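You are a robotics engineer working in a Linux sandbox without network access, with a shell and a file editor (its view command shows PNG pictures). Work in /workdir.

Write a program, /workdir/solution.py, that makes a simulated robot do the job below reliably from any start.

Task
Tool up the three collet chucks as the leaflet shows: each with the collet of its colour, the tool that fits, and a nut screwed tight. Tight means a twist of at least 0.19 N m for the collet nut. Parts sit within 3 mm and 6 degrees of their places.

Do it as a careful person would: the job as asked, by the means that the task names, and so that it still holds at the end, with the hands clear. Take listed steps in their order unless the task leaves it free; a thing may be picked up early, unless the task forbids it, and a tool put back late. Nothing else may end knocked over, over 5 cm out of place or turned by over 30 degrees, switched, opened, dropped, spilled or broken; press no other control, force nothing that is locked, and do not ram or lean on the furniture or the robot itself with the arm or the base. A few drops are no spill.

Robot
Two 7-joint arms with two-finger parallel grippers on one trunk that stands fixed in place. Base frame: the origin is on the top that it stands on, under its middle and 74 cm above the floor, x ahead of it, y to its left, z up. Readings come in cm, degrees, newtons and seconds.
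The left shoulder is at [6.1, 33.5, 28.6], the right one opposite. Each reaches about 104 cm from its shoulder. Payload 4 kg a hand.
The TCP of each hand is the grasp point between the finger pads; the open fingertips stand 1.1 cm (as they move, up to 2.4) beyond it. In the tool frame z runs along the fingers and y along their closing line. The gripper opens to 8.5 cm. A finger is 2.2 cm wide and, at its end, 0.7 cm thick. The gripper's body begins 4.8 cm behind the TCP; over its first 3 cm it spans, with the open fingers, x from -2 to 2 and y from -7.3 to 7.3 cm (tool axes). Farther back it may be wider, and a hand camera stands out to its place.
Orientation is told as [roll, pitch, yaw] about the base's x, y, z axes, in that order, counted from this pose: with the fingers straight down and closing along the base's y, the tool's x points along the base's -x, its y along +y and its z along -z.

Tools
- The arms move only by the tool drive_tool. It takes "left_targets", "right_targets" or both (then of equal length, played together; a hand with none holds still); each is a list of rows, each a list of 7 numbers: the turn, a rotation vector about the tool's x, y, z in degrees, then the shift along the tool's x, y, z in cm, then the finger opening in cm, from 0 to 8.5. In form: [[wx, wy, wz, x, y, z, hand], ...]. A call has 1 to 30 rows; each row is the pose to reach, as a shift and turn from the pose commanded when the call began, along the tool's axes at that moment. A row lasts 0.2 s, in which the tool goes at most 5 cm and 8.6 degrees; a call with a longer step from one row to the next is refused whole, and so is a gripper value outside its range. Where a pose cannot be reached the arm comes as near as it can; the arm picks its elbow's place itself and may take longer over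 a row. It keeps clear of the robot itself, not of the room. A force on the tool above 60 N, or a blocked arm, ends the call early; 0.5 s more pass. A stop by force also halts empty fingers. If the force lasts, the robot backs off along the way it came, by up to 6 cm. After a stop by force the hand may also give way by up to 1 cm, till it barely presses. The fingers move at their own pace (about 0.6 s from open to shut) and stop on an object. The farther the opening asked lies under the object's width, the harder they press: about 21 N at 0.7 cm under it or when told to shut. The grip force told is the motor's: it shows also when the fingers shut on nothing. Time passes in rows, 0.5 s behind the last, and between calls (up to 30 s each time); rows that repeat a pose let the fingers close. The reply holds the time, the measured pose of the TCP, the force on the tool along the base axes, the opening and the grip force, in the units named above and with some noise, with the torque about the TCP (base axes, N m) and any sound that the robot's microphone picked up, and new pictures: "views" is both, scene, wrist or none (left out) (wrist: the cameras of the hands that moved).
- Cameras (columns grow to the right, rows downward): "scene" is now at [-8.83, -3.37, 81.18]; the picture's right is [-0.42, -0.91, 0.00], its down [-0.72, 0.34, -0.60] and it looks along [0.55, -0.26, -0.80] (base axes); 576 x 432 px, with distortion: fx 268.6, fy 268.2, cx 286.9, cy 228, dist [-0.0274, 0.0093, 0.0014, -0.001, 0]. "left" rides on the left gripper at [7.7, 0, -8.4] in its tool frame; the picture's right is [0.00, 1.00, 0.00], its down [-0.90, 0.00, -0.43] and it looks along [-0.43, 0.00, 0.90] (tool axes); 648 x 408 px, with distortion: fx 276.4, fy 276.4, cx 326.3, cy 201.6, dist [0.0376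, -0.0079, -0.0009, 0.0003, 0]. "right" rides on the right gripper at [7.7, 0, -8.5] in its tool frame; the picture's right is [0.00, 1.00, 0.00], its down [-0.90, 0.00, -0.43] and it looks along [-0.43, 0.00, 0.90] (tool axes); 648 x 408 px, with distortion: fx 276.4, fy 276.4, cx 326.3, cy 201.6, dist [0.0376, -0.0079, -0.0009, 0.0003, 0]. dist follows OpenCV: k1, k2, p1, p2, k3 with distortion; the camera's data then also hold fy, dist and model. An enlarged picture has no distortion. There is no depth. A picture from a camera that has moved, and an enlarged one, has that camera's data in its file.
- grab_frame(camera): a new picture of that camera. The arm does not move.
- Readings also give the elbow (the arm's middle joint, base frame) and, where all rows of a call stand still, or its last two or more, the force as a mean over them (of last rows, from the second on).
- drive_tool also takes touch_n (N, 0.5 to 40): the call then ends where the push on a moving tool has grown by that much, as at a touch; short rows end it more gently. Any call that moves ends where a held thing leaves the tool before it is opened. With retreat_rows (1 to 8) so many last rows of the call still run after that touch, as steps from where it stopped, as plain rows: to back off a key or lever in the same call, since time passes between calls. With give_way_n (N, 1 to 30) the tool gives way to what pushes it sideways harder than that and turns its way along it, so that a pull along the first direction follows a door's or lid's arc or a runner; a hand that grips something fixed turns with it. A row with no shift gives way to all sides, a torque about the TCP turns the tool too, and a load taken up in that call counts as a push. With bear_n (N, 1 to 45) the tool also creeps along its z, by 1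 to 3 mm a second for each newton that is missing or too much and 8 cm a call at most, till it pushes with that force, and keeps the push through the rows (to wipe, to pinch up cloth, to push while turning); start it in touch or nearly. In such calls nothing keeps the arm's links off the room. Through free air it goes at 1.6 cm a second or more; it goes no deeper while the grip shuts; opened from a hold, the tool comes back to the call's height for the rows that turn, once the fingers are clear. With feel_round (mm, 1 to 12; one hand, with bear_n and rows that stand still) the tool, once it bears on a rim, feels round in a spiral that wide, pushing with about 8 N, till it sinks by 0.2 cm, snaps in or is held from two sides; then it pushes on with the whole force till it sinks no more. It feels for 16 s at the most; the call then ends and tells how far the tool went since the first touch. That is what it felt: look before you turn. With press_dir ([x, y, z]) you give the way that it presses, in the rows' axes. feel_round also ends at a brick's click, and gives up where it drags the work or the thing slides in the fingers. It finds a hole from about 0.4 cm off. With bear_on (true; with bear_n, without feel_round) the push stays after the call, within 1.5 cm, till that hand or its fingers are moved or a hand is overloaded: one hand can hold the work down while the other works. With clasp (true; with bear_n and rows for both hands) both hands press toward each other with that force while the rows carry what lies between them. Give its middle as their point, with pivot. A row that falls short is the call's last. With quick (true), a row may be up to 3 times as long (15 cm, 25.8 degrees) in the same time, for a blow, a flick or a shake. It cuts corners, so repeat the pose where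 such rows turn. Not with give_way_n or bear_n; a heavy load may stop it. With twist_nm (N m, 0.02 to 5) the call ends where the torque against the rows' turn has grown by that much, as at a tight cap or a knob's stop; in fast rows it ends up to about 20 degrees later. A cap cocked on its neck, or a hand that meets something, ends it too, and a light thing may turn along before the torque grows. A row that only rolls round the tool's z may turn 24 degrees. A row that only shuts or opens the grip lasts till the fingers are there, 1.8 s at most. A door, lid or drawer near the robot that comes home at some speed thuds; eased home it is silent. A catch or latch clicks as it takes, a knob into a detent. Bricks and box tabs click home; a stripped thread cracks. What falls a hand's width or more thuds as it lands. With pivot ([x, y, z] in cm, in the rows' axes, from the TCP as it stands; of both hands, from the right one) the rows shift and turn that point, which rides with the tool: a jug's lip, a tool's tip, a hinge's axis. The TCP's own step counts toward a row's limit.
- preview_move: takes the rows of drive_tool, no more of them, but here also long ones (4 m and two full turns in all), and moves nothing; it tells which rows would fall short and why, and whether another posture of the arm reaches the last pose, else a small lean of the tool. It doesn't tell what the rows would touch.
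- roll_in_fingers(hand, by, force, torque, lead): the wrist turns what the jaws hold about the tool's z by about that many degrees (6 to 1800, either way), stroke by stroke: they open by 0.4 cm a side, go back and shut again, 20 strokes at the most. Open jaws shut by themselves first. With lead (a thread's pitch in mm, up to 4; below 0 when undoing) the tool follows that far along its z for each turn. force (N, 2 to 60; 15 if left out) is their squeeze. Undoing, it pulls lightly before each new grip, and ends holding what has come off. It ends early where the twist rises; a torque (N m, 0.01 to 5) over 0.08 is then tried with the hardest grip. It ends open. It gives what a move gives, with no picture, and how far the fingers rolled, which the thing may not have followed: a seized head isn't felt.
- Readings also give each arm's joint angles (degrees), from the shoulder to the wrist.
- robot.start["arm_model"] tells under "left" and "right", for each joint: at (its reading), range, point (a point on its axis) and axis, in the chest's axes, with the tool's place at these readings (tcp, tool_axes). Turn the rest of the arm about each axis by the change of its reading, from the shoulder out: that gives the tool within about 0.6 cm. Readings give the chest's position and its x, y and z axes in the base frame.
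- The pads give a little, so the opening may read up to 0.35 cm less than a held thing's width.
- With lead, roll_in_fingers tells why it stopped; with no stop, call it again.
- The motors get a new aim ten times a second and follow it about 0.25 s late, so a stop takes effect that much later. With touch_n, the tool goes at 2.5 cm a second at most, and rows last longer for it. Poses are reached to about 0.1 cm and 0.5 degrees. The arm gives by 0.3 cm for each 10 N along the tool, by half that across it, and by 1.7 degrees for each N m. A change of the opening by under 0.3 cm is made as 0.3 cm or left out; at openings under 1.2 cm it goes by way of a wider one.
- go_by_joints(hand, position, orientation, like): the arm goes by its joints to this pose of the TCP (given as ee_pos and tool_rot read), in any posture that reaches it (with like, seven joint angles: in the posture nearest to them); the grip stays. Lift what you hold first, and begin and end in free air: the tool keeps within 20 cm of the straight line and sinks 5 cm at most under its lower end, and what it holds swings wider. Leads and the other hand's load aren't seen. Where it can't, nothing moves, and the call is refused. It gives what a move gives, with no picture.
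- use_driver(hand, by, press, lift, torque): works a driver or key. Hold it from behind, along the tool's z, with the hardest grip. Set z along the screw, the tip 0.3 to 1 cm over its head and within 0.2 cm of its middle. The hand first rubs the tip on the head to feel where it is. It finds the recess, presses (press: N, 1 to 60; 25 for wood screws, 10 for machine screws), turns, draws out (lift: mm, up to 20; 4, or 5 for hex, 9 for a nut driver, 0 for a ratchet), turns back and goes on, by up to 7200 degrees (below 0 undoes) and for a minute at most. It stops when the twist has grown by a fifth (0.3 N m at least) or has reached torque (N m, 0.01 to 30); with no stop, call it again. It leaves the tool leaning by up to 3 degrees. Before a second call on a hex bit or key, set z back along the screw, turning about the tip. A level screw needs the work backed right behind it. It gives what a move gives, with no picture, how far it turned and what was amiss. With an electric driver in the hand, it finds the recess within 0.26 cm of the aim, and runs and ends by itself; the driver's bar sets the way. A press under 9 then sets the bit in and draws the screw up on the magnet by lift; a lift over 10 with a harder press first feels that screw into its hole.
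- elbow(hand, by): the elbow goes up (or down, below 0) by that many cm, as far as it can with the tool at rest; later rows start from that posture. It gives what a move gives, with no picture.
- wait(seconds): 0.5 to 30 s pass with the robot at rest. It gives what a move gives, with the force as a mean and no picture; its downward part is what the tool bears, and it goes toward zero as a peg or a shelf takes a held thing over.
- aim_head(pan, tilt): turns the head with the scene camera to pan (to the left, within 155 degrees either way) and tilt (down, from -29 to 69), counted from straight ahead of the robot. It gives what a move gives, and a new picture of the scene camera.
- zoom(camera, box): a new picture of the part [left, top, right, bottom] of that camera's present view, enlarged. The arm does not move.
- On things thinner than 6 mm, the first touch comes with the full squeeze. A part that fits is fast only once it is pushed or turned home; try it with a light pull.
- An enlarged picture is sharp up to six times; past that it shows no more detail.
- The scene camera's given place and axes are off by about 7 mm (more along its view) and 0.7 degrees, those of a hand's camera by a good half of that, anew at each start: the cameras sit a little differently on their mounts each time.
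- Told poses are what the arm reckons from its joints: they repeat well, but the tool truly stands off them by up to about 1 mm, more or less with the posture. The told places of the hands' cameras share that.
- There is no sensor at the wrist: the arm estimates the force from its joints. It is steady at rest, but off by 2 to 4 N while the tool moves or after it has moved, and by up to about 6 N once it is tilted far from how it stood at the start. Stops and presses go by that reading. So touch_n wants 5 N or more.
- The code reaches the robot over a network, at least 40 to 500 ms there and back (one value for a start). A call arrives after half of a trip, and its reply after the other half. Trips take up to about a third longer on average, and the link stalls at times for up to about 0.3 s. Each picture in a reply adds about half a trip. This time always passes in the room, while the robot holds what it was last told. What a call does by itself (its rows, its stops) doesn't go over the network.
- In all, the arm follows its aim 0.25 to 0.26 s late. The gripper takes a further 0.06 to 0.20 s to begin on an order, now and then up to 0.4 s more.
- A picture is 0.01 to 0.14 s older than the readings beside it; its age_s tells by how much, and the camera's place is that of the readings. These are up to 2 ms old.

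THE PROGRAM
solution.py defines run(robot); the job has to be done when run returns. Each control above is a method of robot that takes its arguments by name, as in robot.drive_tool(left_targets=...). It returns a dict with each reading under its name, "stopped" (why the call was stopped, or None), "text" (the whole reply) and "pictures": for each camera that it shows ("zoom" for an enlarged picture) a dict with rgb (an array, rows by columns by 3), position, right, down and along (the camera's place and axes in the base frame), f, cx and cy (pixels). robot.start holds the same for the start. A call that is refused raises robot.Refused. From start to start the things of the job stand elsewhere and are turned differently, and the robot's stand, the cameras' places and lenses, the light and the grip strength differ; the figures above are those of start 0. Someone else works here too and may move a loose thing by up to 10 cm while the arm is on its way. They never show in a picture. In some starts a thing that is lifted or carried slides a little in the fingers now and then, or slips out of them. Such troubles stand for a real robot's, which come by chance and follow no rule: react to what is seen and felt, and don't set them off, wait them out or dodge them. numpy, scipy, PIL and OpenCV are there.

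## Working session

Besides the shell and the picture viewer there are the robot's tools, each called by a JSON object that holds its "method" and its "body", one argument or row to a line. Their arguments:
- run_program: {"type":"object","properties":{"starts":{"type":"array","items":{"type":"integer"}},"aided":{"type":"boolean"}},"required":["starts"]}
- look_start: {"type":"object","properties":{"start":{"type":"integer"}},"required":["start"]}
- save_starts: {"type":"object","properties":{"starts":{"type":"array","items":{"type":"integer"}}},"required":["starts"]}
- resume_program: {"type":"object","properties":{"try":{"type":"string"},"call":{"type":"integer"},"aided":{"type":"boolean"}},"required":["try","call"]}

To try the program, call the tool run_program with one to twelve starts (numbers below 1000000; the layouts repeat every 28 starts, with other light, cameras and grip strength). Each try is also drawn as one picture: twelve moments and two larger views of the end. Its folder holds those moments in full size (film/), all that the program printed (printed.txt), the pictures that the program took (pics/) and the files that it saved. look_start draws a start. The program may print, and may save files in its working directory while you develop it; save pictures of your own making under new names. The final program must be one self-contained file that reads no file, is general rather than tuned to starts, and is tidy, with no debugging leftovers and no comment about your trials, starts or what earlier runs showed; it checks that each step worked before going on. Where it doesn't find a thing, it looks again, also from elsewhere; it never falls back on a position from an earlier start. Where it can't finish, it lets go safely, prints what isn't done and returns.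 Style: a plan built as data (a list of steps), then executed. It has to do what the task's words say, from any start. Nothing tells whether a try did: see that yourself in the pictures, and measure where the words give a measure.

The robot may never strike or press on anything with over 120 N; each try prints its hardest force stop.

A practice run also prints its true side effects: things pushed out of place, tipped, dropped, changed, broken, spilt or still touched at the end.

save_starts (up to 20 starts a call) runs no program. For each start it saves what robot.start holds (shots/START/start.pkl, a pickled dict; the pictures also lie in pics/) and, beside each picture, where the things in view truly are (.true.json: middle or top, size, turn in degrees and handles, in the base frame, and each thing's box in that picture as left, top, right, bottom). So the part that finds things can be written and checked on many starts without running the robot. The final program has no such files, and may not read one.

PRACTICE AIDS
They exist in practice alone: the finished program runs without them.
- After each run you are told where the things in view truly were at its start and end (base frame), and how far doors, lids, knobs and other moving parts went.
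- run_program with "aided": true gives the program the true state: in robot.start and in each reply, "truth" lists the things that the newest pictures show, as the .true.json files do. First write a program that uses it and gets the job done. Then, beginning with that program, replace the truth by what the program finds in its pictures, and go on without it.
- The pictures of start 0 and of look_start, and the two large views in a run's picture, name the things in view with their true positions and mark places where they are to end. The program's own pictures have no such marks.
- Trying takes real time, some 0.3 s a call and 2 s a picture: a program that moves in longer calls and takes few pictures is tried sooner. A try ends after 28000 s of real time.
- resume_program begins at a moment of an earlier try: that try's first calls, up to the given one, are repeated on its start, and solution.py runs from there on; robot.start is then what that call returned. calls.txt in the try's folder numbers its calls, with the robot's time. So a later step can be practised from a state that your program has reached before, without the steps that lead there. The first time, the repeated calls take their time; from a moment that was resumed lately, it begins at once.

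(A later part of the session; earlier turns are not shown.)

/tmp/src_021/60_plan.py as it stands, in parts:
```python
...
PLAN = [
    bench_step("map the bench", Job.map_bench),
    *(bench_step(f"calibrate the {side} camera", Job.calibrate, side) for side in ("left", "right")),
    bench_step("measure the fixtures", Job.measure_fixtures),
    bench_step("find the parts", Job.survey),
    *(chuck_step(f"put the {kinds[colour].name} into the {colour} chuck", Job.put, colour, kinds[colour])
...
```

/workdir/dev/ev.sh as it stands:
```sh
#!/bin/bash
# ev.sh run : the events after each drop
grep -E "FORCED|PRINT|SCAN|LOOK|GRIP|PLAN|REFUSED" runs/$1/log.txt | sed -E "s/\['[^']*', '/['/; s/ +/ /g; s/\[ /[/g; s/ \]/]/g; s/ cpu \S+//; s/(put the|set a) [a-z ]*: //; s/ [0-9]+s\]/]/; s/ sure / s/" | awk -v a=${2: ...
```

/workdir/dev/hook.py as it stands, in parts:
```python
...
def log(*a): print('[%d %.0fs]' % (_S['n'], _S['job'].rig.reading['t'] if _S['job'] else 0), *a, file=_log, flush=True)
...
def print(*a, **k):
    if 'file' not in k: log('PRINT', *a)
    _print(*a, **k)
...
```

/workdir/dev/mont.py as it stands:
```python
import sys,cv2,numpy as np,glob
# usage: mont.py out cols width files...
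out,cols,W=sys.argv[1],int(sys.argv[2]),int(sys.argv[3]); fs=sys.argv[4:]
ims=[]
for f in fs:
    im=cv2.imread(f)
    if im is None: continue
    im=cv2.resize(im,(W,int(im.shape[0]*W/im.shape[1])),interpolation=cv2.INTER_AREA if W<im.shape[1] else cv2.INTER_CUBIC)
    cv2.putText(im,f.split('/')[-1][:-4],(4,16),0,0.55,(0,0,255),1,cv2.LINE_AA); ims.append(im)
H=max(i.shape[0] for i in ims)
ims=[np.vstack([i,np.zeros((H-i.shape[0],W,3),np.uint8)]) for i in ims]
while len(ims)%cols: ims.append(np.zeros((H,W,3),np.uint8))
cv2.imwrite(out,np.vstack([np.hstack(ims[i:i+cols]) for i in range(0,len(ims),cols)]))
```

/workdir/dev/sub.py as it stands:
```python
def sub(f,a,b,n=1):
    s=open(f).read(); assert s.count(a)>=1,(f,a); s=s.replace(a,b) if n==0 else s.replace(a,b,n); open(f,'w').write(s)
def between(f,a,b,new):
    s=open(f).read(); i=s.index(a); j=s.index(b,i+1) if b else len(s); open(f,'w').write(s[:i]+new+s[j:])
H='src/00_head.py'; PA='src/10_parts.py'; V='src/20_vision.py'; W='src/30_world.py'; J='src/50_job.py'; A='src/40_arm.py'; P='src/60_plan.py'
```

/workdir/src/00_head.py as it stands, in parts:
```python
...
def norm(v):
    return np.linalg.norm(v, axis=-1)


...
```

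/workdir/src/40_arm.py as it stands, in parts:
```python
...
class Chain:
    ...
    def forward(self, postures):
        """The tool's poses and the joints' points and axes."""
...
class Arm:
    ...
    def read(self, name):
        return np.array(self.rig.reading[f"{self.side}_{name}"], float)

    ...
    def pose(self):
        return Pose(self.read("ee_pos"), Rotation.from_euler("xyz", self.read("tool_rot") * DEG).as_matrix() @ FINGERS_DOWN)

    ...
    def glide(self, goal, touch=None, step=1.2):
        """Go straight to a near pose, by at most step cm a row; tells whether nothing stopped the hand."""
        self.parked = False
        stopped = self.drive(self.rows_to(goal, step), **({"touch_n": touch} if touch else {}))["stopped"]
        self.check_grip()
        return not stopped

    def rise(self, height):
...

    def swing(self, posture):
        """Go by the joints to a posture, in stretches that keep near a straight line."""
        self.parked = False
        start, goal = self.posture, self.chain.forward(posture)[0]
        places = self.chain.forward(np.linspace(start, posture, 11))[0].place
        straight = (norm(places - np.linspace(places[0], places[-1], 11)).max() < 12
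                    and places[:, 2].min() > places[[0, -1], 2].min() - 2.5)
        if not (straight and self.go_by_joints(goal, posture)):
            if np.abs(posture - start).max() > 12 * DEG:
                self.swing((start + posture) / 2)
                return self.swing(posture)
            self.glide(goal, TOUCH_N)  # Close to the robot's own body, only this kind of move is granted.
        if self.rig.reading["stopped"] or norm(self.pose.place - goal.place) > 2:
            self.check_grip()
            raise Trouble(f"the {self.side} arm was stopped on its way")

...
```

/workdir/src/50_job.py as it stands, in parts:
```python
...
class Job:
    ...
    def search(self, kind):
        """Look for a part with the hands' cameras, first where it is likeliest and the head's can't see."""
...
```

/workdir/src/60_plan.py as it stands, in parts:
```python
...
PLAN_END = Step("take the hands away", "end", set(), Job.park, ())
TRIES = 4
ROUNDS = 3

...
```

{"method": "run_program", "body": {
  "starts": [69,76,81,79,56,59,61,63,66,67,71,60],
  "aided": true
}}

```text
start 69: the program ran to its end; ended at 1456 s after 662 calls; force stops 0; side effects: none; picture: runs/027_start69/film.png
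truly, at the start (base frame, cm): yellow collet middle [35.0, 54.2, 1.7], turned 178.0 degrees; grinding point middle [51.6, 40.3, 3.9], turned -135.0 degrees; green collet middle [65.6, 49.3, 1.7], turned 95.0 degrees; deburring brush middle [47.7, 36.4, 3.9], turned -135.0 degrees; red collet middle [52.0, 55.8, 1.7], turned 82.0 degrees; edge finder middle [55.5, 44.2, 3.9], turned -135.0 degrees; collet nut middle [30.9, 14.5, 1.0], turned 139.0 degrees; collet nut middle [21.4, -1.4, 1.0], turned 95.0 degrees; collet nut middle [4.6, -15.3, 1.0], turned 165.0 degrees; leaflet middle [51.6, 9.3, 13.3], turned -149.0 degrees
truly, at the end (base frame, cm): yellow collet middle [36.4, 29.3, 8.9], turned 11.0 degrees; grinding point middle [36.4, 29.3, 10.1], turned 67.0 degrees; green collet middle [29.7, 22.7, 8.9], turned 68.0 degrees; deburring brush middle [29.7, 22.6, 10.1], turned -52.0 degrees; red collet middle [23.0, 15.9, 8.9], turned -24.0 degrees; edge finder middle [23.0, 15.9, 10.1], turned 151.0 degrees; collet nut middle [34.5, 11.2, 1.0], turned 178.0 degrees; collet nut middle [29.7, 22.6, 9.6], turned -141.0 degrees; collet nut middle [36.4, 29.3, 9.6], turned -137.0 degrees
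put the yellow collet into the yellow chuck: the yellow collet slipped out of the fingers
put the red collet into the red chuck: the red collet slipped out of the fingers
put the red collet into the red chuck: the red collet slipped out of the fingers
put the grinding point into the yellow chuck: the grinding point slipped out of the fingers
put the deburring brush into the green chuck: the deburring brush slipped out of the fingers
put the deburring brush into the green chuck: the deburring brush slipped out of the fingers
set a nut on the yellow chuck: the nut slipped out of the fingers
set a nut on the green chuck: the nut slipped out of the fingers
set a nut on the red chuck: the nut slipped out of the fingers
set a nut on the red chuck: the nut is out of reach
set a nut on the red chuck: the nut is out of reach
set a nut on the red chuck: the nut is out of reach
set a nut on the red chuck: the nut is out of reach
set a nut on the red chuck: the nut is out of reach
set a nut on the red chuck: the nut is out of reach
set a nut on the red chuck: the nut is out of reach
set a nut on the red chuck: the nut is out of reach
set a nut on the red chuck: the nut is out of reach
set a nut on the red chuck: the nut is out of reach
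set a nut on the red chuck: the nut is out of reach
Not done: set a nut on the red chuck; screw the nut of the red chuck tight

start 76: the program ran to its end; ended at 1723 s after 619 calls; force stops 0; side effects: none; picture: runs/027_start76/film.png
truly, at the start (base frame, cm): yellow collet middle [58.9, -2.6, 1.7], turned -103.0 degrees; grinding point middle [70.0, 7.0, 3.9], turned 180.0 degrees; green collet middle [72.3, 25.2, 1.7], turned 73.0 degrees; deburring brush middle [64.5, 7.0, 3.9], turned -180.0 degrees; red collet middle [37.8, -5.9, 1.7], turned 0.0 degrees; edge finder middle [75.5, 7.0, 3.9], turned 180.0 degrees; collet nut middle [29.9, 23.8, 1.0], turned -9.0 degrees; collet nut middle [8.5, 19.7, 1.0], turned 18.0 degrees; collet nut middle [2.1, 10.4, 1.0], turned 127.0 degrees; leaflet middle [55.2, -23.4, 13.3], turned -173.0 degrees
truly, at the end (base frame, cm): yellow collet middle [51.5, 10.0, 8.9], turned -96.0 degrees; grinding point middle [51.5, 10.0, 10.1], turned 176.0 degrees; green collet middle [42.0, 10.0, 8.9], turned 36.0 degrees; deburring brush middle [42.0, 10.0, 10.1], turned 165.0 degrees; red collet middle [32.5, 10.0, 8.9], turned 8.0 degrees; edge finder middle [32.4, 10.0, 10.1], turned 149.0 degrees; collet nut middle [32.5, 10.0, 9.6], turned -102.0 degrees; collet nut middle [42.0, 10.0, 9.6], turned 41.0 degrees; collet nut middle [51.5, 10.0, 9.6], turned 67.0 degrees
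put the yellow collet into the yellow chuck: the yellow collet slipped out of the fingers
put the grinding point into the yellow chuck: the grinding point slipped out of the fingers
set a nut on the yellow chuck: the nut slipped out of the fingers
set a nut on the green chuck: the nut slipped out of the fingers
set a nut on the red chuck: the nut slipped out of the fingers
set a nut on the red chuck: the nut is not seated in the red chuck
All three chucks are tooled up.

start 81: the program ran to its end; ended at 1225 s after 462 calls; force stops 0; side effects: none; picture: runs/027_start81/film.png
truly, at the start (base frame, cm): yellow collet middle [56.2, 25.2, 1.7], turned -12.0 degrees; grinding point middle [70.0, 7.0, 3.9], turned -180.0 degrees; green collet middle [61.9, 22.7, 1.7], turned 98.0 degrees; deburring brush middle [64.5, 7.0, 3.9], turned -180.0 degrees; red collet middle [80.9, 22.2, 1.7], turned 88.0 degrees; edge finder middle [75.5, 7.0, 3.9], turned -180.0 degrees; collet nut middle [10.6, 9.9, 1.0], turned 8.0 degrees; collet nut middle [13.2, 16.8, 1.0], turned 76.0 degrees; collet nut middle [0.3, 21.7, 1.0], turned 79.0 degrees; leaflet middle [48.3, -19.5, 13.3], turned -161.0 degrees
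truly, at the end (base frame, cm): yellow collet middle [51.5, 10.1, 8.9], turned -172.0 degrees; grinding point middle [51.5, 10.1, 10.1], turned 174.0 degrees; green collet middle [42.0, 10.0, 8.9], turned 84.0 degrees; deburring brush middle [42.0, 10.0, 10.1], turned -179.0 degrees; red collet middle [32.5, 10.0, 8.9], turned -11.0 degrees; edge finder middle [32.5, 10.0, 10.1], turned 152.0 degrees; collet nut middle [42.0, 10.0, 9.6], turned 49.0 degrees; collet nut middle [51.5, 10.0, 9.6], turned 46.0 degrees; collet nut middle [32.5, 10.0, 9.6], turned 122.0 degrees
put the yellow collet into the yellow chuck: the yellow collet slipped out of the fingers
put the red collet into the red chuck: the red collet slipped out of the fingers
put the grinding point into the yellow chuck: the grinding point slipped out of the fingers
put the edge finder into the red chuck: the edge finder slipped out of the fingers
set a nut on the yellow chuck: the nut slipped out of the fingers
set a nut on the green chuck: the nut slipped out of the fingers
set a nut on the red chuck: the nut slipped out of the fingers
All three chucks are tooled up.

start 79: the program ran to its end; ended at 1639 s after 664 calls; force stops 0; side effects: none; picture: runs/027_start79/film.png
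truly, at the start (base frame, cm): yellow collet middle [4.6, 8.5, 1.7], turned 168.0 degrees; grinding point middle [23.0, 30.0, 3.9], turned -90.0 degrees; green collet middle [31.8, 12.2, 1.7], turned -114.0 degrees; deburring brush middle [23.0, 24.5, 3.9], turned -90.0 degrees; red collet middle [28.5, 7.1, 1.7], turned 155.0 degrees; edge finder middle [23.0, 35.5, 3.9], turned -90.0 degrees; collet nut middle [31.0, -13.5, 1.0], turned -171.0 degrees; collet nut middle [26.5, -28.9, 1.0], turned 80.0 degrees; collet nut middle [15.1, -20.2, 1.0], turned -159.0 degrees; leaflet middle [49.2, -0.6, 13.3], turned -92.0 degrees
truly, at the end (base frame, cm): yellow collet middle [20.0, 11.5, 8.9], turned 144.0 degrees; grinding point middle [20.0, 11.5, 10.1], turned -168.0 degrees; green collet middle [20.1, 2.0, 8.9], turned -55.0 degrees; deburring brush middle [20.1, 2.0, 10.1], turned -117.0 degrees; red collet middle [20.0, -7.6, 8.9], turned 156.0 degrees; edge finder middle [20.0, -7.6, 10.1], turned 17.0 degrees; collet nut middle [20.0, 11.5, 9.6], turned -126.0 degrees; collet nut middle [20.0, -7.5, 9.6], turned 170.0 degrees; collet nut middle [20.0, 2.0, 9.6], turned -98.0 degrees
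put the green collet into the green chuck: the green collet slipped out of the fingers
put the green collet into the green chuck: the green collet slipped out of the fingers
put the red collet into the red chuck: the red collet slipped out of the fingers
put the red collet into the red chuck: no clear way for the left arm
put the red collet into the red chuck: no clear way for the left arm
put the grinding point into the yellow chuck: the grinding point slipped out of the fingers
put the grinding point into the yellow chuck: the grinding point slipped out of the fingers
put the deburring brush into the green chuck: the deburring brush slipped out of the fingers
put the edge finder into the red chuck: the edge finder slipped out of the fingers
set a nut on the green chuck: the nut slipped out of the fingers
All three chucks are tooled up.

start 56: the program ran to its end; ended at 1269 s after 466 calls; force stops 0; side effects: none; picture: runs/027_start56/film.png
truly, at the start (base frame, cm): yellow collet middle [27.8, 3.0, 1.7], turned 118.0 degrees; grinding point middle [30.0, -7.0, 3.9], turned 0.0 degrees; green collet middle [22.3, -22.9, 1.7], turned -16.0 degrees; deburring brush middle [35.5, -7.0, 3.9], turned 0.0 degrees; red collet middle [53.2, -19.8, 1.7], turned -89.0 degrees; edge finder middle [24.5, -7.0, 3.9], turned 0.0 degrees; collet nut middle [57.1, -27.4, 1.0], turned -13.0 degrees; collet nut middle [85.4, -17.6, 1.0], turned 15.0 degrees; collet nut middle [83.0, -9.5, 1.0], turned -51.0 degrees; leaflet middle [61.1, 20.6, 13.3], turned -13.0 degrees
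truly, at the end (base frame, cm): yellow collet middle [48.5, -10.0, 8.9], turned 115.0 degrees; grinding point middle [48.5, -10.0, 10.1], turned -15.0 degrees; green collet middle [58.0, -10.0, 8.9], turned -53.0 degrees; deburring brush middle [58.0, -10.0, 10.1], turned 80.0 degrees; red collet middle [67.5, -10.1, 8.9], turned -160.0 degrees; edge finder middle [67.5, -10.1, 10.1], turned 136.0 degrees; collet nut middle [58.0, -10.0, 9.6], turned -54.0 degrees; collet nut middle [48.5, -10.0, 9.6], turned 30.0 degrees; collet nut middle [67.5, -10.0, 9.6], turned 34.0 degrees
put the red collet into the red chuck: the red collet slipped out of the fingers
put the deburring brush into the green chuck: the deburring brush slipped out of the fingers
put the deburring brush into the green chuck: the deburring brush slipped out of the fingers
put the edge finder into the red chuck: the edge finder slipped out of the fingers
set a nut on the yellow chuck: the nut slipped out of the fingers
set a nut on the green chuck: the nut slipped out of the fingers
set a nut on the red chuck: the nut slipped out of the fingers
set a nut on the red chuck: the nut slipped out of the fingers
All three chucks are tooled up.

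start 59: the program ran to its end; ended at 1263 s after 435 calls; force stops 0; side effects: none; picture: runs/027_start59/film.png
truly, at the start (base frame, cm): yellow collet middle [45.8, -3.1, 1.7], turned 133.0 degrees; grinding point middle [30.0, -7.0, 3.9], turned 0.0 degrees; green collet middle [21.2, -21.0, 1.7], turned -11.0 degrees; deburring brush middle [35.5, -7.0, 3.9], turned 0.0 degrees; red collet middle [36.1, 0.2, 1.7], turned -84.0 degrees; edge finder middle [24.5, -7.0, 3.9], turned 0.0 degrees; collet nut middle [76.2, -28.2, 1.0], turned 68.0 degrees; collet nut middle [91.1, -10.3, 1.0], turned -67.0 degrees; collet nut middle [56.9, -0.7, 1.0], turned 28.0 degrees; leaflet middle [63.9, 23.4, 13.3], turned 11.0 degrees
truly, at the end (base frame, cm): yellow collet middle [48.5, -10.1, 8.9], turned 117.0 degrees; grinding point middle [48.5, -10.0, 10.1], turned -43.0 degrees; green collet middle [58.0, -10.0, 8.9], turned 38.0 degrees; deburring brush middle [58.0, -10.0, 10.1], turned 15.0 degrees; red collet middle [67.5, -10.1, 8.9], turned 20.0 degrees; edge finder middle [67.5, -10.1, 10.1], turned -12.0 degrees; collet nut middle [58.0, -10.0, 9.6], turned 60.0 degrees; collet nut middle [67.5, -10.0, 9.6], turned -60.0 degrees; collet nut middle [48.5, -10.0, 9.6], turned -30.0 degrees
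put the green collet into the green chuck: the green collet slipped out of the fingers
put the red collet into the red chuck: the red collet slipped out of the fingers
put the grinding point into the yellow chuck: the grinding point slipped out of the fingers
put the edge finder into the red chuck: the edge finder slipped out of the fingers
set a nut on the yellow chuck: the nut slipped out of the fingers
set a nut on the green chuck: the nut slipped out of the fingers
All three chucks are tooled up.

start 61: the program ran to its end; ended at 1158 s after 390 calls; force stops 0; side effects: none; picture: runs/027_start61/film.png
truly, at the start (base frame, cm): yellow collet middle [32.8, 7.8, 1.7], turned 32.0 degrees; grinding point middle [30.0, -7.0, 3.9], turned 0.0 degrees; green collet middle [51.7, -19.5, 1.7], turned -16.0 degrees; deburring brush middle [35.5, -7.0, 3.9], turned 0.0 degrees; red collet middle [52.1, -2.2, 1.7], turned 160.0 degrees; edge finder middle [24.5, -7.0, 3.9], turned 0.0 degrees; collet nut middle [59.1, -22.1, 1.0], turned -157.0 degrees; collet nut middle [80.6, -2.5, 1.0], turned 69.0 degrees; collet nut middle [90.2, 5.6, 1.0], turned -165.0 degrees; leaflet middle [55.5, 26.0, 13.3], turned -12.0 degrees
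truly, at the end (base frame, cm): yellow collet middle [48.5, -10.0, 8.9], turned -7.0 degrees; grinding point middle [48.5, -9.9, 10.1], turned -38.0 degrees; green collet middle [58.0, -10.0, 8.9], turned -55.0 degrees; deburring brush middle [58.0, -10.0, 10.1], turned 25.0 degrees; red collet middle [67.4, -10.0, 8.9], turned -158.0 degrees; edge finder middle [67.4, -10.0, 10.1], turned -62.0 degrees; collet nut middle [58.0, -10.0, 9.6], turned -89.0 degrees; collet nut middle [48.5, -10.0, 9.6], turned 84.0 degrees; collet nut middle [67.5, -10.0, 9.6], turned -161.0 degrees
put the green collet into the green chuck: the green collet slipped out of the fingers
put the red collet into the red chuck: the red collet slipped out of the fingers
put the grinding point into the yellow chuck: the grinding point slipped out of the fingers
set a nut on the yellow chuck: the nut slipped out of the fingers
set a nut on the green chuck: the nut slipped out of the fingers
set a nut on the red chuck: the nut slipped out of the fingers
All three chucks are tooled up.

start 63: the program ran to its end; ended at 1949 s after 3193 calls; force stops 0; side effects: none; picture: runs/027_start63/film.png
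truly, at the start (base frame, cm): yellow collet middle [58.6, -3.5, 1.7], turned -107.0 degrees; grinding point middle [20.0, -7.0, 3.9], turned 0.0 degrees; green collet middle [33.4, -0.1, 1.7], turned 89.0 degrees; deburring brush middle [25.5, -7.0, 3.9], turned 0.0 degrees; red collet middle [6.4, -12.0, 1.7], turned 135.0 degrees; edge finder middle [14.5, -7.0, 3.9], turned 0.0 degrees; collet nut middle [71.2, -12.0, 1.0], turned -99.0 degrees; collet nut middle [70.0, 0.2, 1.0], turned -89.0 degrees; collet nut middle [81.4, -24.7, 1.0], turned -72.0 degrees; leaflet middle [44.9, 17.4, 13.3], turned 8.0 degrees
truly, at the end (base frame, cm): yellow collet middle [48.3, -28.4, 1.1], turned -170.0 degrees; grinding point middle [20.0, -7.0, 3.9], turned 0.0 degrees; green collet middle [48.0, -10.0, 8.9], turned -54.0 degrees; deburring brush middle [25.5, -7.0, 3.9], turned 0.0 degrees; red collet middle [9.7, -27.7, 1.1], turned -179.0 degrees; edge finder middle [14.5, -7.0, 3.9], turned 0.0 degrees; collet nut middle [71.2, -12.0, 1.0], turned -99.0 degrees; collet nut middle [70.0, 0.2, 1.0], turned -89.0 degrees; collet nut middle [81.4, -24.7, 1.0], turned -72.0 degrees
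put the yellow collet into the yellow chuck: the yellow collet slipped out of the fingers
put the yellow collet into the yellow chuck: the yellow collet slipped out of the fingers
put the yellow collet into the yellow chuck: the yellow collet slipped out of the fingers
put the yellow collet into the yellow chuck: the yellow collet slipped out of the fingers
put the green collet into the green chuck: the green collet slipped out of the fingers
put the red collet into the red chuck: the red collet slipped out of the fingers
e-packages/numpy/_core/arrayprint.py", line 525, in _get_format_function
    return formatdict['int']()
           ~~~~~~~~~~~~~~~~~^^
    'int': lambda: IntegerFormat(data, sign),
                   ~~~~~~~~~~~~~^^^^^^^^^^^^
    data_max = np.max(data)
    return _wrapreduction(a, np.maximum, 'max', axis, None, out,
                          keepdims=keepdims, initial=initial, where=where)
RecursionError: maximum recursion depth exceeded

start 66: the program ran to its end; ended at 1276 s after 446 calls; force stops 0; side effects: none; picture: runs/027_start66/film.png
truly, at the start (base frame, cm): yellow collet middle [50.4, 1.2, 1.7], turned -52.0 degrees; grinding point middle [30.0, -7.0, 3.9], turned 0.0 degrees; green collet middle [13.5, 1.1, 1.7], turned -109.0 degrees; deburring brush middle [35.5, -7.0, 3.9], turned 0.0 degrees; red collet middle [37.6, -19.8, 1.7], turned 108.0 degrees; edge finder middle [24.5, -7.0, 3.9], turned 0.0 degrees; collet nut middle [73.2, -27.7, 1.0], turned 17.0 degrees; collet nut middle [80.7, -34.7, 1.0], turned 156.0 degrees; collet nut middle [91.2, -11.5, 1.0], turned -158.0 degrees; leaflet middle [69.1, 16.6, 13.3], turned 3.0 degrees
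truly, at the end (base frame, cm): yellow collet middle [48.5, -10.0, 8.9], turned -68.0 degrees; grinding point middle [48.5, -10.0, 10.1], turned -4.0 degrees; green collet middle [58.0, -10.0, 8.9], turned 7.0 degrees; deburring brush middle [58.0, -10.0, 10.1], turned 8.0 degrees; red collet middle [67.5, -10.0, 8.9], turned 103.0 degrees; edge finder middle [67.5, -10.1, 10.1], turned -156.0 degrees; collet nut middle [48.5, -10.0, 9.6], turned 48.0 degrees; collet nut middle [58.0, -10.0, 9.6], turned 171.0 degrees; collet nut middle [67.5, -10.0, 9.6], turned -107.0 degrees
put the yellow collet into the yellow chuck: the yellow collet slipped out of the fingers
put the yellow collet into the yellow chuck: the yellow collet slipped out of the fingers
put the green collet into the green chuck: the green collet slipped out of the fingers
put the deburring brush into the green chuck: the deburring brush slipped out of the fingers
put the edge finder into the red chuck: the edge finder slipped out of the fingers
set a nut on the red chuck: the nut slipped out of the fingers
All three chucks are tooled up.

start 67: the program ran to its end; ended at 1454 s after 550 calls; force stops 0; side effects: none; picture: runs/027_start67/film.png
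truly, at the start (base frame, cm): yellow collet middle [32.6, 7.3, 1.7], turned -151.0 degrees; grinding point middle [23.0, 20.0, 3.9], turned -90.0 degrees; green collet middle [4.7, 14.0, 1.7], turned -27.0 degrees; deburring brush middle [23.0, 14.5, 3.9], turned -90.0 degrees; red collet middle [20.6, 33.9, 1.7], turned -63.0 degrees; edge finder middle [23.0, 25.5, 3.9], turned -90.0 degrees; collet nut middle [10.0, -13.7, 1.0], turned 158.0 degrees; collet nut middle [31.9, -14.9, 1.0], turned -5.0 degrees; leaflet middle [52.3, -3.1, 13.3], turned -102.0 degrees
truly, at the end (base frame, cm): yellow collet middle [20.0, 1.5, 8.9], turned 125.0 degrees; grinding point middle [20.0, 1.5, 10.1], turned -79.0 degrees; green collet middle [20.0, -8.0, 8.9], turned -114.0 degrees; deburring brush middle [20.0, -8.0, 10.1], turned -88.0 degrees; red collet middle [20.0, -17.5, 8.9], turned 35.0 degrees; edge finder middle [20.0, -17.5, 10.1], turned -89.0 degrees; collet nut middle [20.0, -8.0, 9.6], turned -150.0 degrees; collet nut middle [20.0, -17.5, 9.6], turned -77.0 degrees; collet nut middle [20.0, 1.5, 9.6], turned 25.0 degrees
put the yellow collet into the yellow chuck: the yellow collet slipped out of the fingers
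put the yellow collet into the yellow chuck: no clear way for the left arm
put the green collet into the green chuck: the green collet slipped out of the fingers
put the grinding point into the yellow chuck: the grinding point slipped out of the fingers
put the deburring brush into the green chuck: the deburring brush slipped out of the fingers
put the edge finder into the red chuck: the edge finder slipped out of the fingers
All three chucks are tooled up.

start 71: the program ran to its end; ended at 3219 s after 1412 calls; force stops 0; side effects: none; picture: runs/027_start71/film.png
truly, at the start (base frame, cm): yellow collet middle [30.8, 13.1, 1.7], turned 30.0 degrees; grinding point middle [23.0, 35.0, 3.9], turned -90.0 degrees; green collet middle [31.6, 44.5, 1.7], turned 8.0 degrees; deburring brush middle [23.0, 29.5, 3.9], turned -90.0 degrees; red collet middle [31.9, 36.3, 1.7], turned -153.0 degrees; edge finder middle [23.0, 40.5, 3.9], turned -90.0 degrees; collet nut middle [10.8, -8.3, 1.0], turned 109.0 degrees; collet nut middle [22.7, -14.7, 1.0], turned -156.0 degrees; collet nut middle [16.2, -41.4, 1.0], turned 8.0 degrees; leaflet middle [54.4, 10.9, 13.3], turned -102.0 degrees
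truly, at the end (base frame, cm): yellow collet middle [20.0, 16.5, 8.9], turned 31.0 degrees; grinding point middle [20.0, 16.5, 10.1], turned 151.0 degrees; green collet middle [20.0, 7.0, 8.9], turned -76.0 degrees; deburring brush middle [20.1, 7.0, 10.1], turned 27.0 degrees; red collet middle [20.0, -2.5, 8.9], turned 113.0 degrees; edge finder middle [20.0, -2.5, 10.1], turned -61.0 degrees; collet nut middle [20.0, 16.5, 9.6], turned 30.0 degrees; collet nut middle [18.9, -9.5, 1.5], turned -171.0 degrees; collet nut middle [20.0, -2.5, 9.6], turned -1.0 degrees
put the grinding point into the yellow chuck: the grinding point slipped out of the fingers
put the deburring brush into the green chuck: the deburring brush slipped out of the fingers
put the deburring brush into the green chuck: the deburring brush slipped out of the fingers
put the deburring brush into the green chuck: the deburring brush slipped out of the fingers
put the deburring brush into the green chuck: the deburring brush could not be taken
put the edge finder into the red chuck: the edge finder slipped out of the fingers
set a nut on the yellow chuck: the nut slipped out of the fingers
put the deburring brush into the green chuck: the deburring brush slipped out of the fingers
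set a nut on the green chuck: the nut slipped out of the fingers
set a nut on the green chuck: no nut was found
set a nut on the green chuck: no clear way for the right arm
set a nut on the green chuck: no nut was found
set a nut on the green chuck: no nut was found
set a nut on the green chuck: no nut was found
set a nut on the green chuck: no nut was found
set a nut on the green chuck: no nut was found
Not done: set a nut on the green chuck; screw the nut of the green chuck tight

start 60: the program ran to its end; ended at 1237 s after 432 calls; force stops 0; side effects: none; picture: runs/027_start60/film.png
truly, at the start (base frame, cm): yellow collet middle [39.7, 3.1, 1.7], turned 147.0 degrees; grinding point middle [30.0, -7.0, 3.9], turned 0.0 degrees; green collet middle [56.5, -0.3, 1.7], turned 22.0 degrees; deburring brush middle [35.5, -7.0, 3.9], turned 0.0 degrees; red collet middle [22.6, 3.5, 1.7], turned -71.0 degrees; edge finder middle [24.5, -7.0, 3.9], turned 0.0 degrees; collet nut middle [85.5, -8.9, 1.0], turned -24.0 degrees; collet nut middle [83.5, 2.9, 1.0], turned -38.0 degrees; collet nut middle [63.5, 1.6, 1.0], turned -177.0 degrees; leaflet middle [44.4, 21.7, 13.3], turned 10.0 degrees
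truly, at the end (base frame, cm): yellow collet middle [48.5, -10.1, 8.9], turned 137.0 degrees; grinding point middle [48.5, -10.1, 10.1], turned 137.0 degrees; green collet middle [58.0, -10.0, 8.9], turned -91.0 degrees; deburring brush middle [58.0, -10.0, 10.1], turned -14.0 degrees; red collet middle [67.5, -10.0, 8.9], turned -128.0 degrees; edge finder middle [67.5, -10.0, 10.1], turned -24.0 degrees; collet nut middle [48.5, -10.0, 9.6], turned -12.0 degrees; collet nut middle [58.0, -10.0, 9.6], turned -23.0 degrees; collet nut middle [67.5, -10.0, 9.6], turned 0.0 degrees
put the green collet into the green chuck: the green collet slipped out of the fingers
put the red collet into the red chuck: the red collet slipped out of the fingers
put the grinding point into the yellow chuck: the grinding point slipped out of the fingers
put the edge finder into the red chuck: the edge finder slipped out of the fingers
set a nut on the yellow chuck: the nut slipped out of the fingers
set a nut on the green chuck: the nut slipped out of the fingers
set a nut on the red chuck: the nut slipped out of the fingers
All three chucks are tooled up.
```

```bash
cd /workdir; W=150 dev/ev.sh 027_start63 35 330 | grep -v "LOOK True" | cut -c1-135 | awk '/REFUSED/{if(++k>4)next} {print}' | head -40; grep -m1 -n "REFUSED.*'position': array(\[ *1[01]\., -2[67]" runs/027_start63/log.txt | cut -c1-30
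```

```text
[36] SCAN scene [] missing []
[36] PLAN yellow collet [58.59 -3.49 1.7] sl0.0 ERR [-0.01 0.01 0.] tilt 0 right cost 3.1 tilt 0
[43] GRIP True yellow collet [58.55 -3.45 1.7] sl0.0 ERR [-0.05 0.05 0.] tilt 0 s0.67 [0. 0. 4.2]
[44] FORCED DROP yellow collet
[47] PRINT the yellow collet slipped out of the fingers
[65] SCAN scene ['yellow collet [69.1 4.83 1.16] sl82.7 ERR [-0.4 -0.07 0.06] tilt 83'] missing []
[65] PLAN yellow collet [69.1 4.83 1.16] sl82.7 ERR [-0.4 -0.07 0.06] tilt 83 right ROUGH 3.4 cost 4.3 tilt 7
[72] GRIP True yellow collet [69.46 4.8 1.19] sl83.2 ERR [-0.04 -0.1 0.09] tilt 83 s0.84 [1.22 -0.02 1.9]
[78] PLAN yellow collet [57.54 -25.98 1.36] sl82.2 ERR [-0.06 -0.08 0.26] tilt 83 right cost 1.9 tilt 22
[84] GRIP True yellow collet [57.5 -26.02 1.15] sl79.7 ERR [-0.1 -0.12 0.05] tilt 82 s0.79 [2.41 0. 3.]
[85] PRINT the yellow collet slipped out of the fingers
[103] SCAN scene ['yellow collet [61.23 -25.21 1.1] sl80.4 ERR [-0.07 -0.11 -0.] tilt 83'] missing []
[103] PLAN yellow collet [61.23 -25.21 1.1] sl80.4 ERR [-0.07 -0.11 -0.] tilt 83 right cost 2.5 tilt 14
[110] GRIP True yellow collet [61.36 -25.2 1.19] sl82.7 ERR [0.06 -0.1 0.09] tilt 82 s0.86 [-2.34 -0. 2.77]
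[112] PRINT the yellow collet slipped out of the fingers
[129] SCAN scene ['yellow collet [50.18 -19.89 1.17] sl83.4 ERR [-0.22 -0.09 0.07] tilt 83'] missing []
[129] PLAN yellow collet [50.18 -19.89 1.17] sl83.4 ERR [-0.22 -0.09 0.07] tilt 83 right cost 3.3 tilt 22
[137] GRIP True yellow collet [50.38 -19.83 1.2] sl80.9 ERR [0.08 -0.13 0.1] tilt 82 s0.79 [2.29 0. 3.03]
[139] PRINT the yellow collet slipped out of the fingers
[139] PLAN green collet [33.37 -0.13 1.7] sl0.0 ERR [-0.03 -0.03 0.] tilt 0 right cost 1.9 tilt 0
[148] GRIP True green collet [33.38 -0.19 1.7] sl0.0 ERR [-0.02 -0.09 0.] tilt 0 s0.81 [0.02 -0. 4.23]
[149] FORCED DROP green collet
[152] PRINT the green collet slipped out of the fingers
[172] SCAN scene ['green collet [47.54 4.92 1.18] sl83.8 ERR [-0.26 -0.08 0.08] tilt 83'] missing []
[172] PLAN green collet [47.54 4.92 1.18] sl83.8 ERR [-0.26 -0.08 0.08] tilt 83 right cost 3.5 tilt 14
[179] GRIP False green collet [47.81 4.92 1.25] sl85.6 ERR [0.01 -0.08 0.15] tilt 83 s0.12 None
[180] PLAN green collet [47.81 4.92 1.25] sl85.6 ERR [0.01 -0.08 0.15] tilt 83 right cost 4.3 tilt 14
[186] GRIP True green collet [47.74 4.88 1.21] sl83.1 ERR [-0.06 -0.12 0.11] tilt 82 s0.42 [-2.47 -0. 2.47]
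[187] REFUSED go_by_joints was refused: it found no way there; nothing moved {'hand': 'right', 'position': array([45., -13., 35.]), 'or
[199] PLAN red collet [6.26 -12.19 1.7] sl0.0 ERR [-0.14 -0.19 0.] tilt 0 left cost 2.7 tilt 0
[208] GRIP True red collet [6.28 -12.03 1.7] sl0.0 ERR [-0.12 -0.13 0.] tilt 0 s0.68 [-0.08 0. 4.2]
[209] FORCED DROP red collet
[212] PRINT the red collet slipped out of the fingers
[230] SCAN scene ['red collet [9.5 -27.89 1.23] sl85.1 ERR [-0.2 -0.19 0.13] tilt 83'] missing []
[230] PLAN red collet [9.5 -27.89 1.23] sl85.1 ERR [-0.2 -0.19 0.13] tilt 83 left cost 6.1 tilt 30
[233] REFUSED go_by_joints was refused: it found no way there; nothing moved {'hand': 'left', 'position': array([9., -26., 10.]), 'orie
[234] REFUSED go_by_joints was refused: it found no way there; nothing moved {'hand': 'left', 'position': array([9., -26., 10.]), 'orie
[241] GRIP False red collet [9.59 -27.58 1.28] sl82.8 ERR [-0.11 0.12 0.18] tilt 83 s1.00 None
[242] PLAN red collet [9.59 -27.58 1.28] sl82.8 ERR [-0.11 0.12 0.18] tilt 83 left cost 7.5 tilt 45
[242] REFUSED go_by_joints was refused: it found no way there; nothing moved {'hand': 'left', 'position': array([9., -26., 10.]), 'orie
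```

```bash
cd /workdir; cat > dev/slips.py <<'E'
import glob,re,sys,collections
tot=collections.Counter(); bad=collections.Counter()
for r in sys.argv[1:]:
  for run in sorted(glob.glob('runs/%s*'%r)):
    L=open(run+'/log.txt').read().split('\n'); rough=False; last=''
    for i,l in enumerate(L):
        if ' PLAN ' in l: rough='ROUGH' in l
        if 'drive' in l: last=l
        if 'GRIP True' in l:
            name=l.split('True ')[1].split(' [')[0]; sl=float(re.search(r'sl([\d.]+)',l).group(1)); res='ok'; inh=[]
            for m in L[i+1:]:
                if 'FORCED' in m: res='forced'; break
                if 'INHAND' in m: inh.append(m)
                if 'slipped' in m: res='SLIP'; break
                if ' PLAN ' in m or 'STEP' in m: break
            key=(name.split()[-1],'rough' if rough else 'lying' if 20<sl<160 else 'up')
            tot[key]+=1; bad[key]+=res=='SLIP'
            if key==('collet','lying') or res=='SLIP' and key[1]!='up':
                print(run[5:],l.split(']')[0].split()[0][1:],key[0],key[1],res,re.search(r'\] (\[.*?\]) w ([\d.]+)',last).groups(),'z',last.split(']')[1].split()[-1],[re.search(r'tilt (\d+) vs (\d+)',m).groups() for m in inh[:1]],len(inh))
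print({k:(bad[k],tot[k]) for k in tot})
E
python3 dev/slips.py 021 027 | sed "s/'//g" | cut -c1-400
```

```text
021_start14 139 collet lying ok ([0.3, 20.1, 103.6], 2.33) z 2.9 [(82, 80)] 5
021_start14 255 collet lying ok ([-0.1, -0.4, -159.9], 2.33) z 2.92 [(82, 83)] 5
021_start14 304 point lying SLIP ([0.1, -14.7, -151.2], 1.44) z 2.97 [(91, 88)] 1
021_start16 61 collet lying ok ([0.1, -7.4, -137.3], 2.38) z 2.85 [(82, 83)] 6
021_start16 213 collet lying ok ([-0.4, 19.0, 53.8], 2.38) z 2.91 [(82, 82)] 5
021_start21 179 collet lying ok ([-0.5, -1.9, -78.7], 2.37) z 2.91 [(82, 84)] 5
021_start22 83 collet lying ok ([-0.2, 19.6, 97.0], 2.37) z 2.97 [(82, 80)] 5
021_start22 129 collet lying ok ([-0.2, 23.8, -92.9], 2.32) z 2.96 [(83, 86)] 6
021_start22 172 collet lying ok ([-0.4, -20.8, 69.3], 2.37) z 3.0 [(82, 83)] 6
021_start24 76 collet lying ok ([0.1, 19.5, -169.7], 2.35) z 2.99 [(82, 82)] 6
021_start26 114 collet lying ok ([0.1, -22.3, -179.7], 2.35) z 2.94 [(82, 82)] 5
021_start26 160 collet lying ok ([0.1, 14.1, 68.1], 2.31) z 2.93 [(83, 84)] 5
021_start26 298 finder lying SLIP ([-0.1, 12.7, -148.8], 1.39) z 2.67 [(87, 87)] 1
021_start27 116 collet lying ok ([0.0, -6.6, 8.0], 2.32) z 2.97 [(82, 83)] 6
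021_start27 163 collet lying ok ([0.2, -0.7, 42.6], 2.36) z 2.89 [(82, 84)] 7
027_start56 104 collet lying ok ([-0.2, 15.6, 179.8], 2.38) z 2.92 [(82, 85)] 5
027_start56 168 brush lying SLIP ([0.0, -7.6, -51.6], 1.48) z 4.56 [(86, 86)] 2
027_start59 81 collet lying ok ([0.3, 18.5, 133.9], 2.38) z 3.06 [(82, 80)] 5
027_start59 130 collet lying ok ([0.1, 28.7, 172.2], 2.38) z 2.75 [(83, 85)] 5
027_start59 143 collet lying ok ([-0.4, -22.2, 131.8], 2.38) z 2.96 [(82, 82)] 5
027_start60 76 collet lying ok ([-0.2, -16.3, -153.0], 2.36) z 2.87 [(83, 83)] 5
027_start61 89 collet lying ok ([0.5, -0.6, 89.8], 2.33) z 2.89 [(83, 83)] 7
027_start61 135 collet lying ok ([-0.1, 0.7, -113.1], 2.33) z 2.81 [(82, 83)] 6
027_start63 84 collet lying SLIP ([0.1, 19.2, -150.6], 2.35) z 2.89 [(79, 80)] 1
027_start63 110 collet lying SLIP ([-0.3, -16.3, 172.6], 2.35) z 2.97 [(82, 83)] 2
027_start63 137 collet lying SLIP ([0.2, 19.6, -123.0], 2.35) z 3.02 [(82, 81)] 2
027_start63 186 collet lying ok ([0.1, -11.4, 49.9], 2.35) z 2.94 [(82, 83)] 6
027_start66 78 collet lying SLIP ([0.2, 18.0, 164.6], 2.37) z 3.23 [(103, 80)] 1
027_start66 100 collet lying ok ([0.2, 18.7, 174.7], 2.37) z 2.97 [(83, 80)] 7
027_start66 148 collet lying ok ([0.0, -22.0, 130.1], 2.32) z 2.9 [(83, 82)] 5
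027_start67 132 collet lying ok ([-0.4, 39.8, 151.8], 2.36) z 2.92 [(82, 86)] 8
027_start69 126 collet lying ok ([0.2, -8.5, -178.3], 2.37) z 2.89 [(83, 83)] 10
027_start69 244 collet lying ok ([0.2, -11.5, -120.1], 2.37) z 2.91 [(82, 83)] 5
027_start69 395 brush lying SLIP ([0.0, -21.8, 106.1], 1.47) z 2.79 [(86, 86)] 4
027_start71 183 brush rough SLIP ([-1.0, -14.0, -170.3], 2.65) z 3.21 [(86, 87)] 1
027_start71 212 brush rough SLIP ([0.8, -13.0, 177.2], 2.52) z 2.56 [(92, 86)] 1
027_start76 78 collet lying ok ([0.7, 19.5, 43.8], 2.38) z 2.92 [(82, 79)] 5
027_start79 103 collet rough SLIP ([-0.3, 0.6, -48.1], 2.31) z 2.74 [(83, 83)] 1
027_start79 150 collet lying ok ([-0.2, -30.1, -13.9], 2.38) z 2.96 [(82, 82)] 6
027_start79 215 collet lying ok ([0.4, 6.9, 108.3], 2.38) z 2.93 [(82, 83)] 3
027_start79 228 collet lying ok ([0.0, 1.3, -135.0], 2.38) z 2.97 [(83, 83)] 3
027_start79 240 collet lying ok ([0.1, 17.3, 134.4], 2.38) z 2.84 [(83, 85)] 7
027_start79 298 point lying SLIP ([0.3, -13.6, 139.8], 1.49) z 4.75 [(91, 89)] 2
027_start81 72 collet lying ok ([0.0, -22.6, -108.3], 2.35) z 2.96 [(82, 83)] 6
027_start81 151 collet lying ok ([0.6, 22.1, -152.2], 2.35) z 2.92 [(82, 79)] 6
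{(collet, up): (4, 76), (collet, lying): (4, 37), (point, up): (0, 20), (point, lying): (2, 17), (brush, up): (0, 20), (brush, rough): (2, 5), (brush, lying): (2, 13), (finder, up): (3, 25), (nut, up): (3, 93), (finder, lying): (1, 9), (finder, rough): (0, 1), (nut, lying): (0, 10), (point, rough): (0, 2), (collet, rough): (1, 10)}
```

```bash
cd /workdir; python3 - <<'E'
exec(open('dev/sub.py').read())
sub(A,'def swing(self, posture):','def swing(self, posture, start=None):')
sub(A,'        start, goal = self.posture, self.chain.forward(posture)[0]\n','        start, goal = self.posture if start is None else start, self.chain.forward(posture)[0]\n')
sub(A,'''                self.swing((start + posture) / 2)
                return self.swing(posture)''','''                self.swing((start + posture) / 2, start)
                return self.swing(posture, (start + posture) / 2)''')
sub(P,'TRIES = 4\nROUNDS = 3','TRIES = 6\nROUNDS = 2')
E
sed -n '/^\[\(23[3-9]\|24[0-6]\) /p' runs/027_start63/log.txt | grep -vE " GL |REFUSED" | cut -c1-270 | head -18; cd runs/027_start63;  python3 ../../dev/mont.py /tmp/m.jpg 3 480 o23*look.jpg o24*grip.jpg; ls o23* o24*
```

```text
[233 452s]    go_by l [8.97, -18.23, 17.89] [0.1, -29.9, -86.6] w 4.15 F [1.2, 1.1, -0.2] T -0.22 q [ 55  27 -42 116  59  22 125] 
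[234 454s]    go_by l [9.34, -22.55, 14.32] [-0.7, -30.2, -85.7] w 4.15 F [-1.1, -1.1, 0.9] T 0.07 q [ 62  34 -34 111  67  20 119] 
[235 457s]    drive l [9.35, -25.59, 10.72] [0.0, -30.2, -86.6] w 4.15 F [0.2, 0.9, 0.9] T 0.14 q [ 68  39 -28 107  74  18 113] ["left hand out of reach, approached as far as the arm can: row 6 (row 6: the arm would meet the robot's body; short by 0.7 cm and 0.0 degrees
[235 457s] AT cost 6.1 cpu 0.2
[236 457s] LOOK True red collet [  9.59 -27.58   1.28] sl82.8 ERR [-0.11  0.12  0.18] tilt 83 sure 1.04
[237 459s]    drive l [9.39, -25.6, 10.67] [0.0, -29.8, -86.6] w 4.15 F [-2.1, 0.5, -0.1] T 0.2 q [ 67  40 -30 107  72  19 115] ["left hand out of reach, approached as far as the arm can: row 1 (row 1: the arm would meet the robot's body; short by 0.4 cm and 1.0 degrees
[238 460s]    drive l [9.42, -25.67, 10.52] [0.0, -29.8, -86.6] w 4.15 F [-2.1, 0.3, 0.4] T 0.14 q [ 67  40 -29 107  72  18 115] ["left hand out of reach, approached as far as the arm can: row 4 (row 4: the arm would meet the robot's body; short by 0.5 cm and 0.0 degree
[240 462s]    drive l [9.42, -25.68, 10.52] [0.0, -29.8, -86.6] w 0.0 F [-1.9, 0.5, 0.4] T 0.14 q [ 67  40 -29 107  72  18 115] 
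[241 463s]    drive l [9.42, -25.68, 10.52] [0.0, -29.8, -86.6] w 4.15 F [-2.0, 0.4, 0.5] T 0.14 q [ 67  40 -29 107  72  18 115] 
[241 463s] GRIP False red collet [  9.59 -27.58   1.28] sl82.8 ERR [-0.11  0.12  0.18] tilt 83 sure 1.00 None
[242 468s]    drive l [9.42, -25.63, 17.54] [0.0, -29.8, -86.6] w 4.15 F [0.1, -1.6, -1.0] T -0.15 q [ 52  40 -54 102  68  36 124] 
[242 468s] PLAN red collet [  9.59 -27.58   1.28] sl82.8 ERR [-0.11  0.12  0.18] tilt 83 left  cost 7.5 tilt 45 cpu 0.6
[243 472s]    go_by l [0.25, -22.09, 8.81] [-27.7, 12.2, -4.6] w 4.15 F [-0.3, 0.6, 2.0] T 0.08 q [ 69  40 -28 112  33   6  62] 
[244 475s]    go_by l [2.26, -23.79, 7.94] [-18.9, 31.2, 40.7] w 4.15 F [-0.2, 0.6, 0.3] T 0.15 q [ 78  40 -14 116  14 -10  33] 
[245 476s]    go_by l [3.64, -24.43, 8.09] [-15.4, 35.2, 53.3] w 4.15 F [-0.7, -1.1, 0.3] T -0.09 q [ 80  40 -12 118   8 -14  28] 
[246 478s]    drive l [4.55, -24.72, 8.26] [-13.4, 37.0, 59.5] w 4.15 F [-0.4, -0.3, -0.2] T -0.16 q [ 80  40 -11 118   5 -16  25] ["left hand out of reach, approached as far as the arm can: row 3 (row 3: the arm would meet the robot's body; short by 0.6 cm and 4.0 degr
o236_look.jpg
o241_grip.jpg
```

View /tmp/m.jpg

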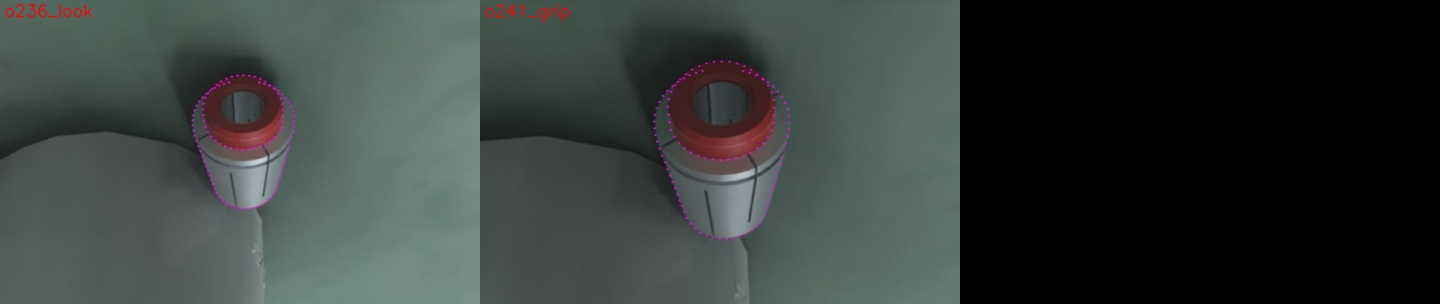

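```bash
cd /workdir; python3 - <<'E'
exec(open('dev/sub.py').read())
sub(A,'tells whether nothing stopped the hand."""','tells whether the hand got there."""')
sub(A,'        return not stopped\n','        return not stopped and norm(self.pose.place - goal.place) < 0.5\n')
E
W=150 dev/ev.sh 027_start69 480 560 | head -8; W=150 dev/ev.sh 027_start71 0 2000 | grep -A8 "FORCED DROP nut" | tail -9; cat dev/cc.py; ls runs/027_start69/c5[0-3]*scan* runs/027_start71/c[7-9]*scan* | head -20
```

```text
[480] FORCED DROP nut
[483] PRINT the nut slipped out of the fingers
[483] PLAN nut [4.79 -15.35 1.] sl0.0 ERR [0.19 -0.05 0.] tilt 0 left cost 2.3 tilt 7
[487] LOOK True nut [4.6 -15.4 1.] sl0.0 ERR [-0. -0.1 0.] tilt 0 s0.84
[491] GRIP True nut [4.6 -15.4 1.] sl0.0 ERR [-0.1 -0. 0.] tilt 0 s0.76 [0.24 -0. 2.64]
[512] PLAN nut [30.96 14.42 1.] sl0.0 ERR [0.06 -0.08 0.] tilt 0 left cost 6.6 tilt 14
[516] LOOK True nut [30.95 14.46 1.] sl0.0 ERR [0.05 -0.04 0.] tilt 0 s0.81
[520] GRIP True nut [30.95 14.46 1.] sl0.0 ERR [-0.05 -0.04 0.] tilt 0 s0.57 [-0.26 -0. 2.67]
[482] FORCED DROP nut
[485] PRINT the nut slipped out of the fingers
[501] SCAN scene [] missing ['nut']
[506] SCAN right [] missing ['nut']
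[509] SCAN right [] missing ['nut']
[515] SCAN right [] missing ['nut']
[518] SCAN left [] missing ['nut']
[521] SCAN left [] missing ['nut']
[524] SCAN left [] missing ['nut']
exec(open('dev/t0.py').read())
# cc.py run/cNNN ... -- x y z : crops of the views of scan cases that show the point
i=sys.argv.index('--'); p=np.array(sys.argv[i+1:i+4],float); out=[]
for c in sys.argv[1:i]:
    d=L(glob.glob('runs/'+c+'_*.pkl')[0]); cam=d['args'][0][1]
    for k,raw in enumerate(d['args'][1][1]):
        v=View(raw,d['state']['errs'][cam])
        if v.shows(v.project(p),10):
            o='/tmp/%s_%d_%.0f.png'%(c[4:].replace('/','_'),k,v.pixels_per_cm(p)); cv2.imwrite(o,crop(v,v.rgb[...,::-1].astype(np.uint8),p,5)); out.append(o); break
print(' '.join(out))
runs/027_start71/c702_scan.pkl
runs/027_start71/c707_scan.pkl
runs/027_start71/c713_scan.pkl
runs/027_start71/c717_scan.pkl
runs/027_start71/c724_scan.pkl
runs/027_start71/c728_scan.pkl
runs/027_start71/c734_scan.pkl
runs/027_start71/c738_scan.pkl
runs/027_start71/c740_scan.pkl
runs/027_start71/c744_scan.pkl
runs/027_start71/c749_scan.pkl
runs/027_start71/c759_scan.pkl
runs/027_start71/c763_scan.pkl
runs/027_start71/c767_scan.pkl
runs/027_start71/c769_scan.pkl
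runs/027_start71/c778_scan.pkl
runs/027_start71/c782_scan.pkl
runs/027_start71/c786_scan.pkl
runs/027_start71/c788_scan.pkl
runs/027_start71/c793_scan.pklls: cannot access 'runs/027_start69/c5[0-3]*scan*': No such file or directory
```

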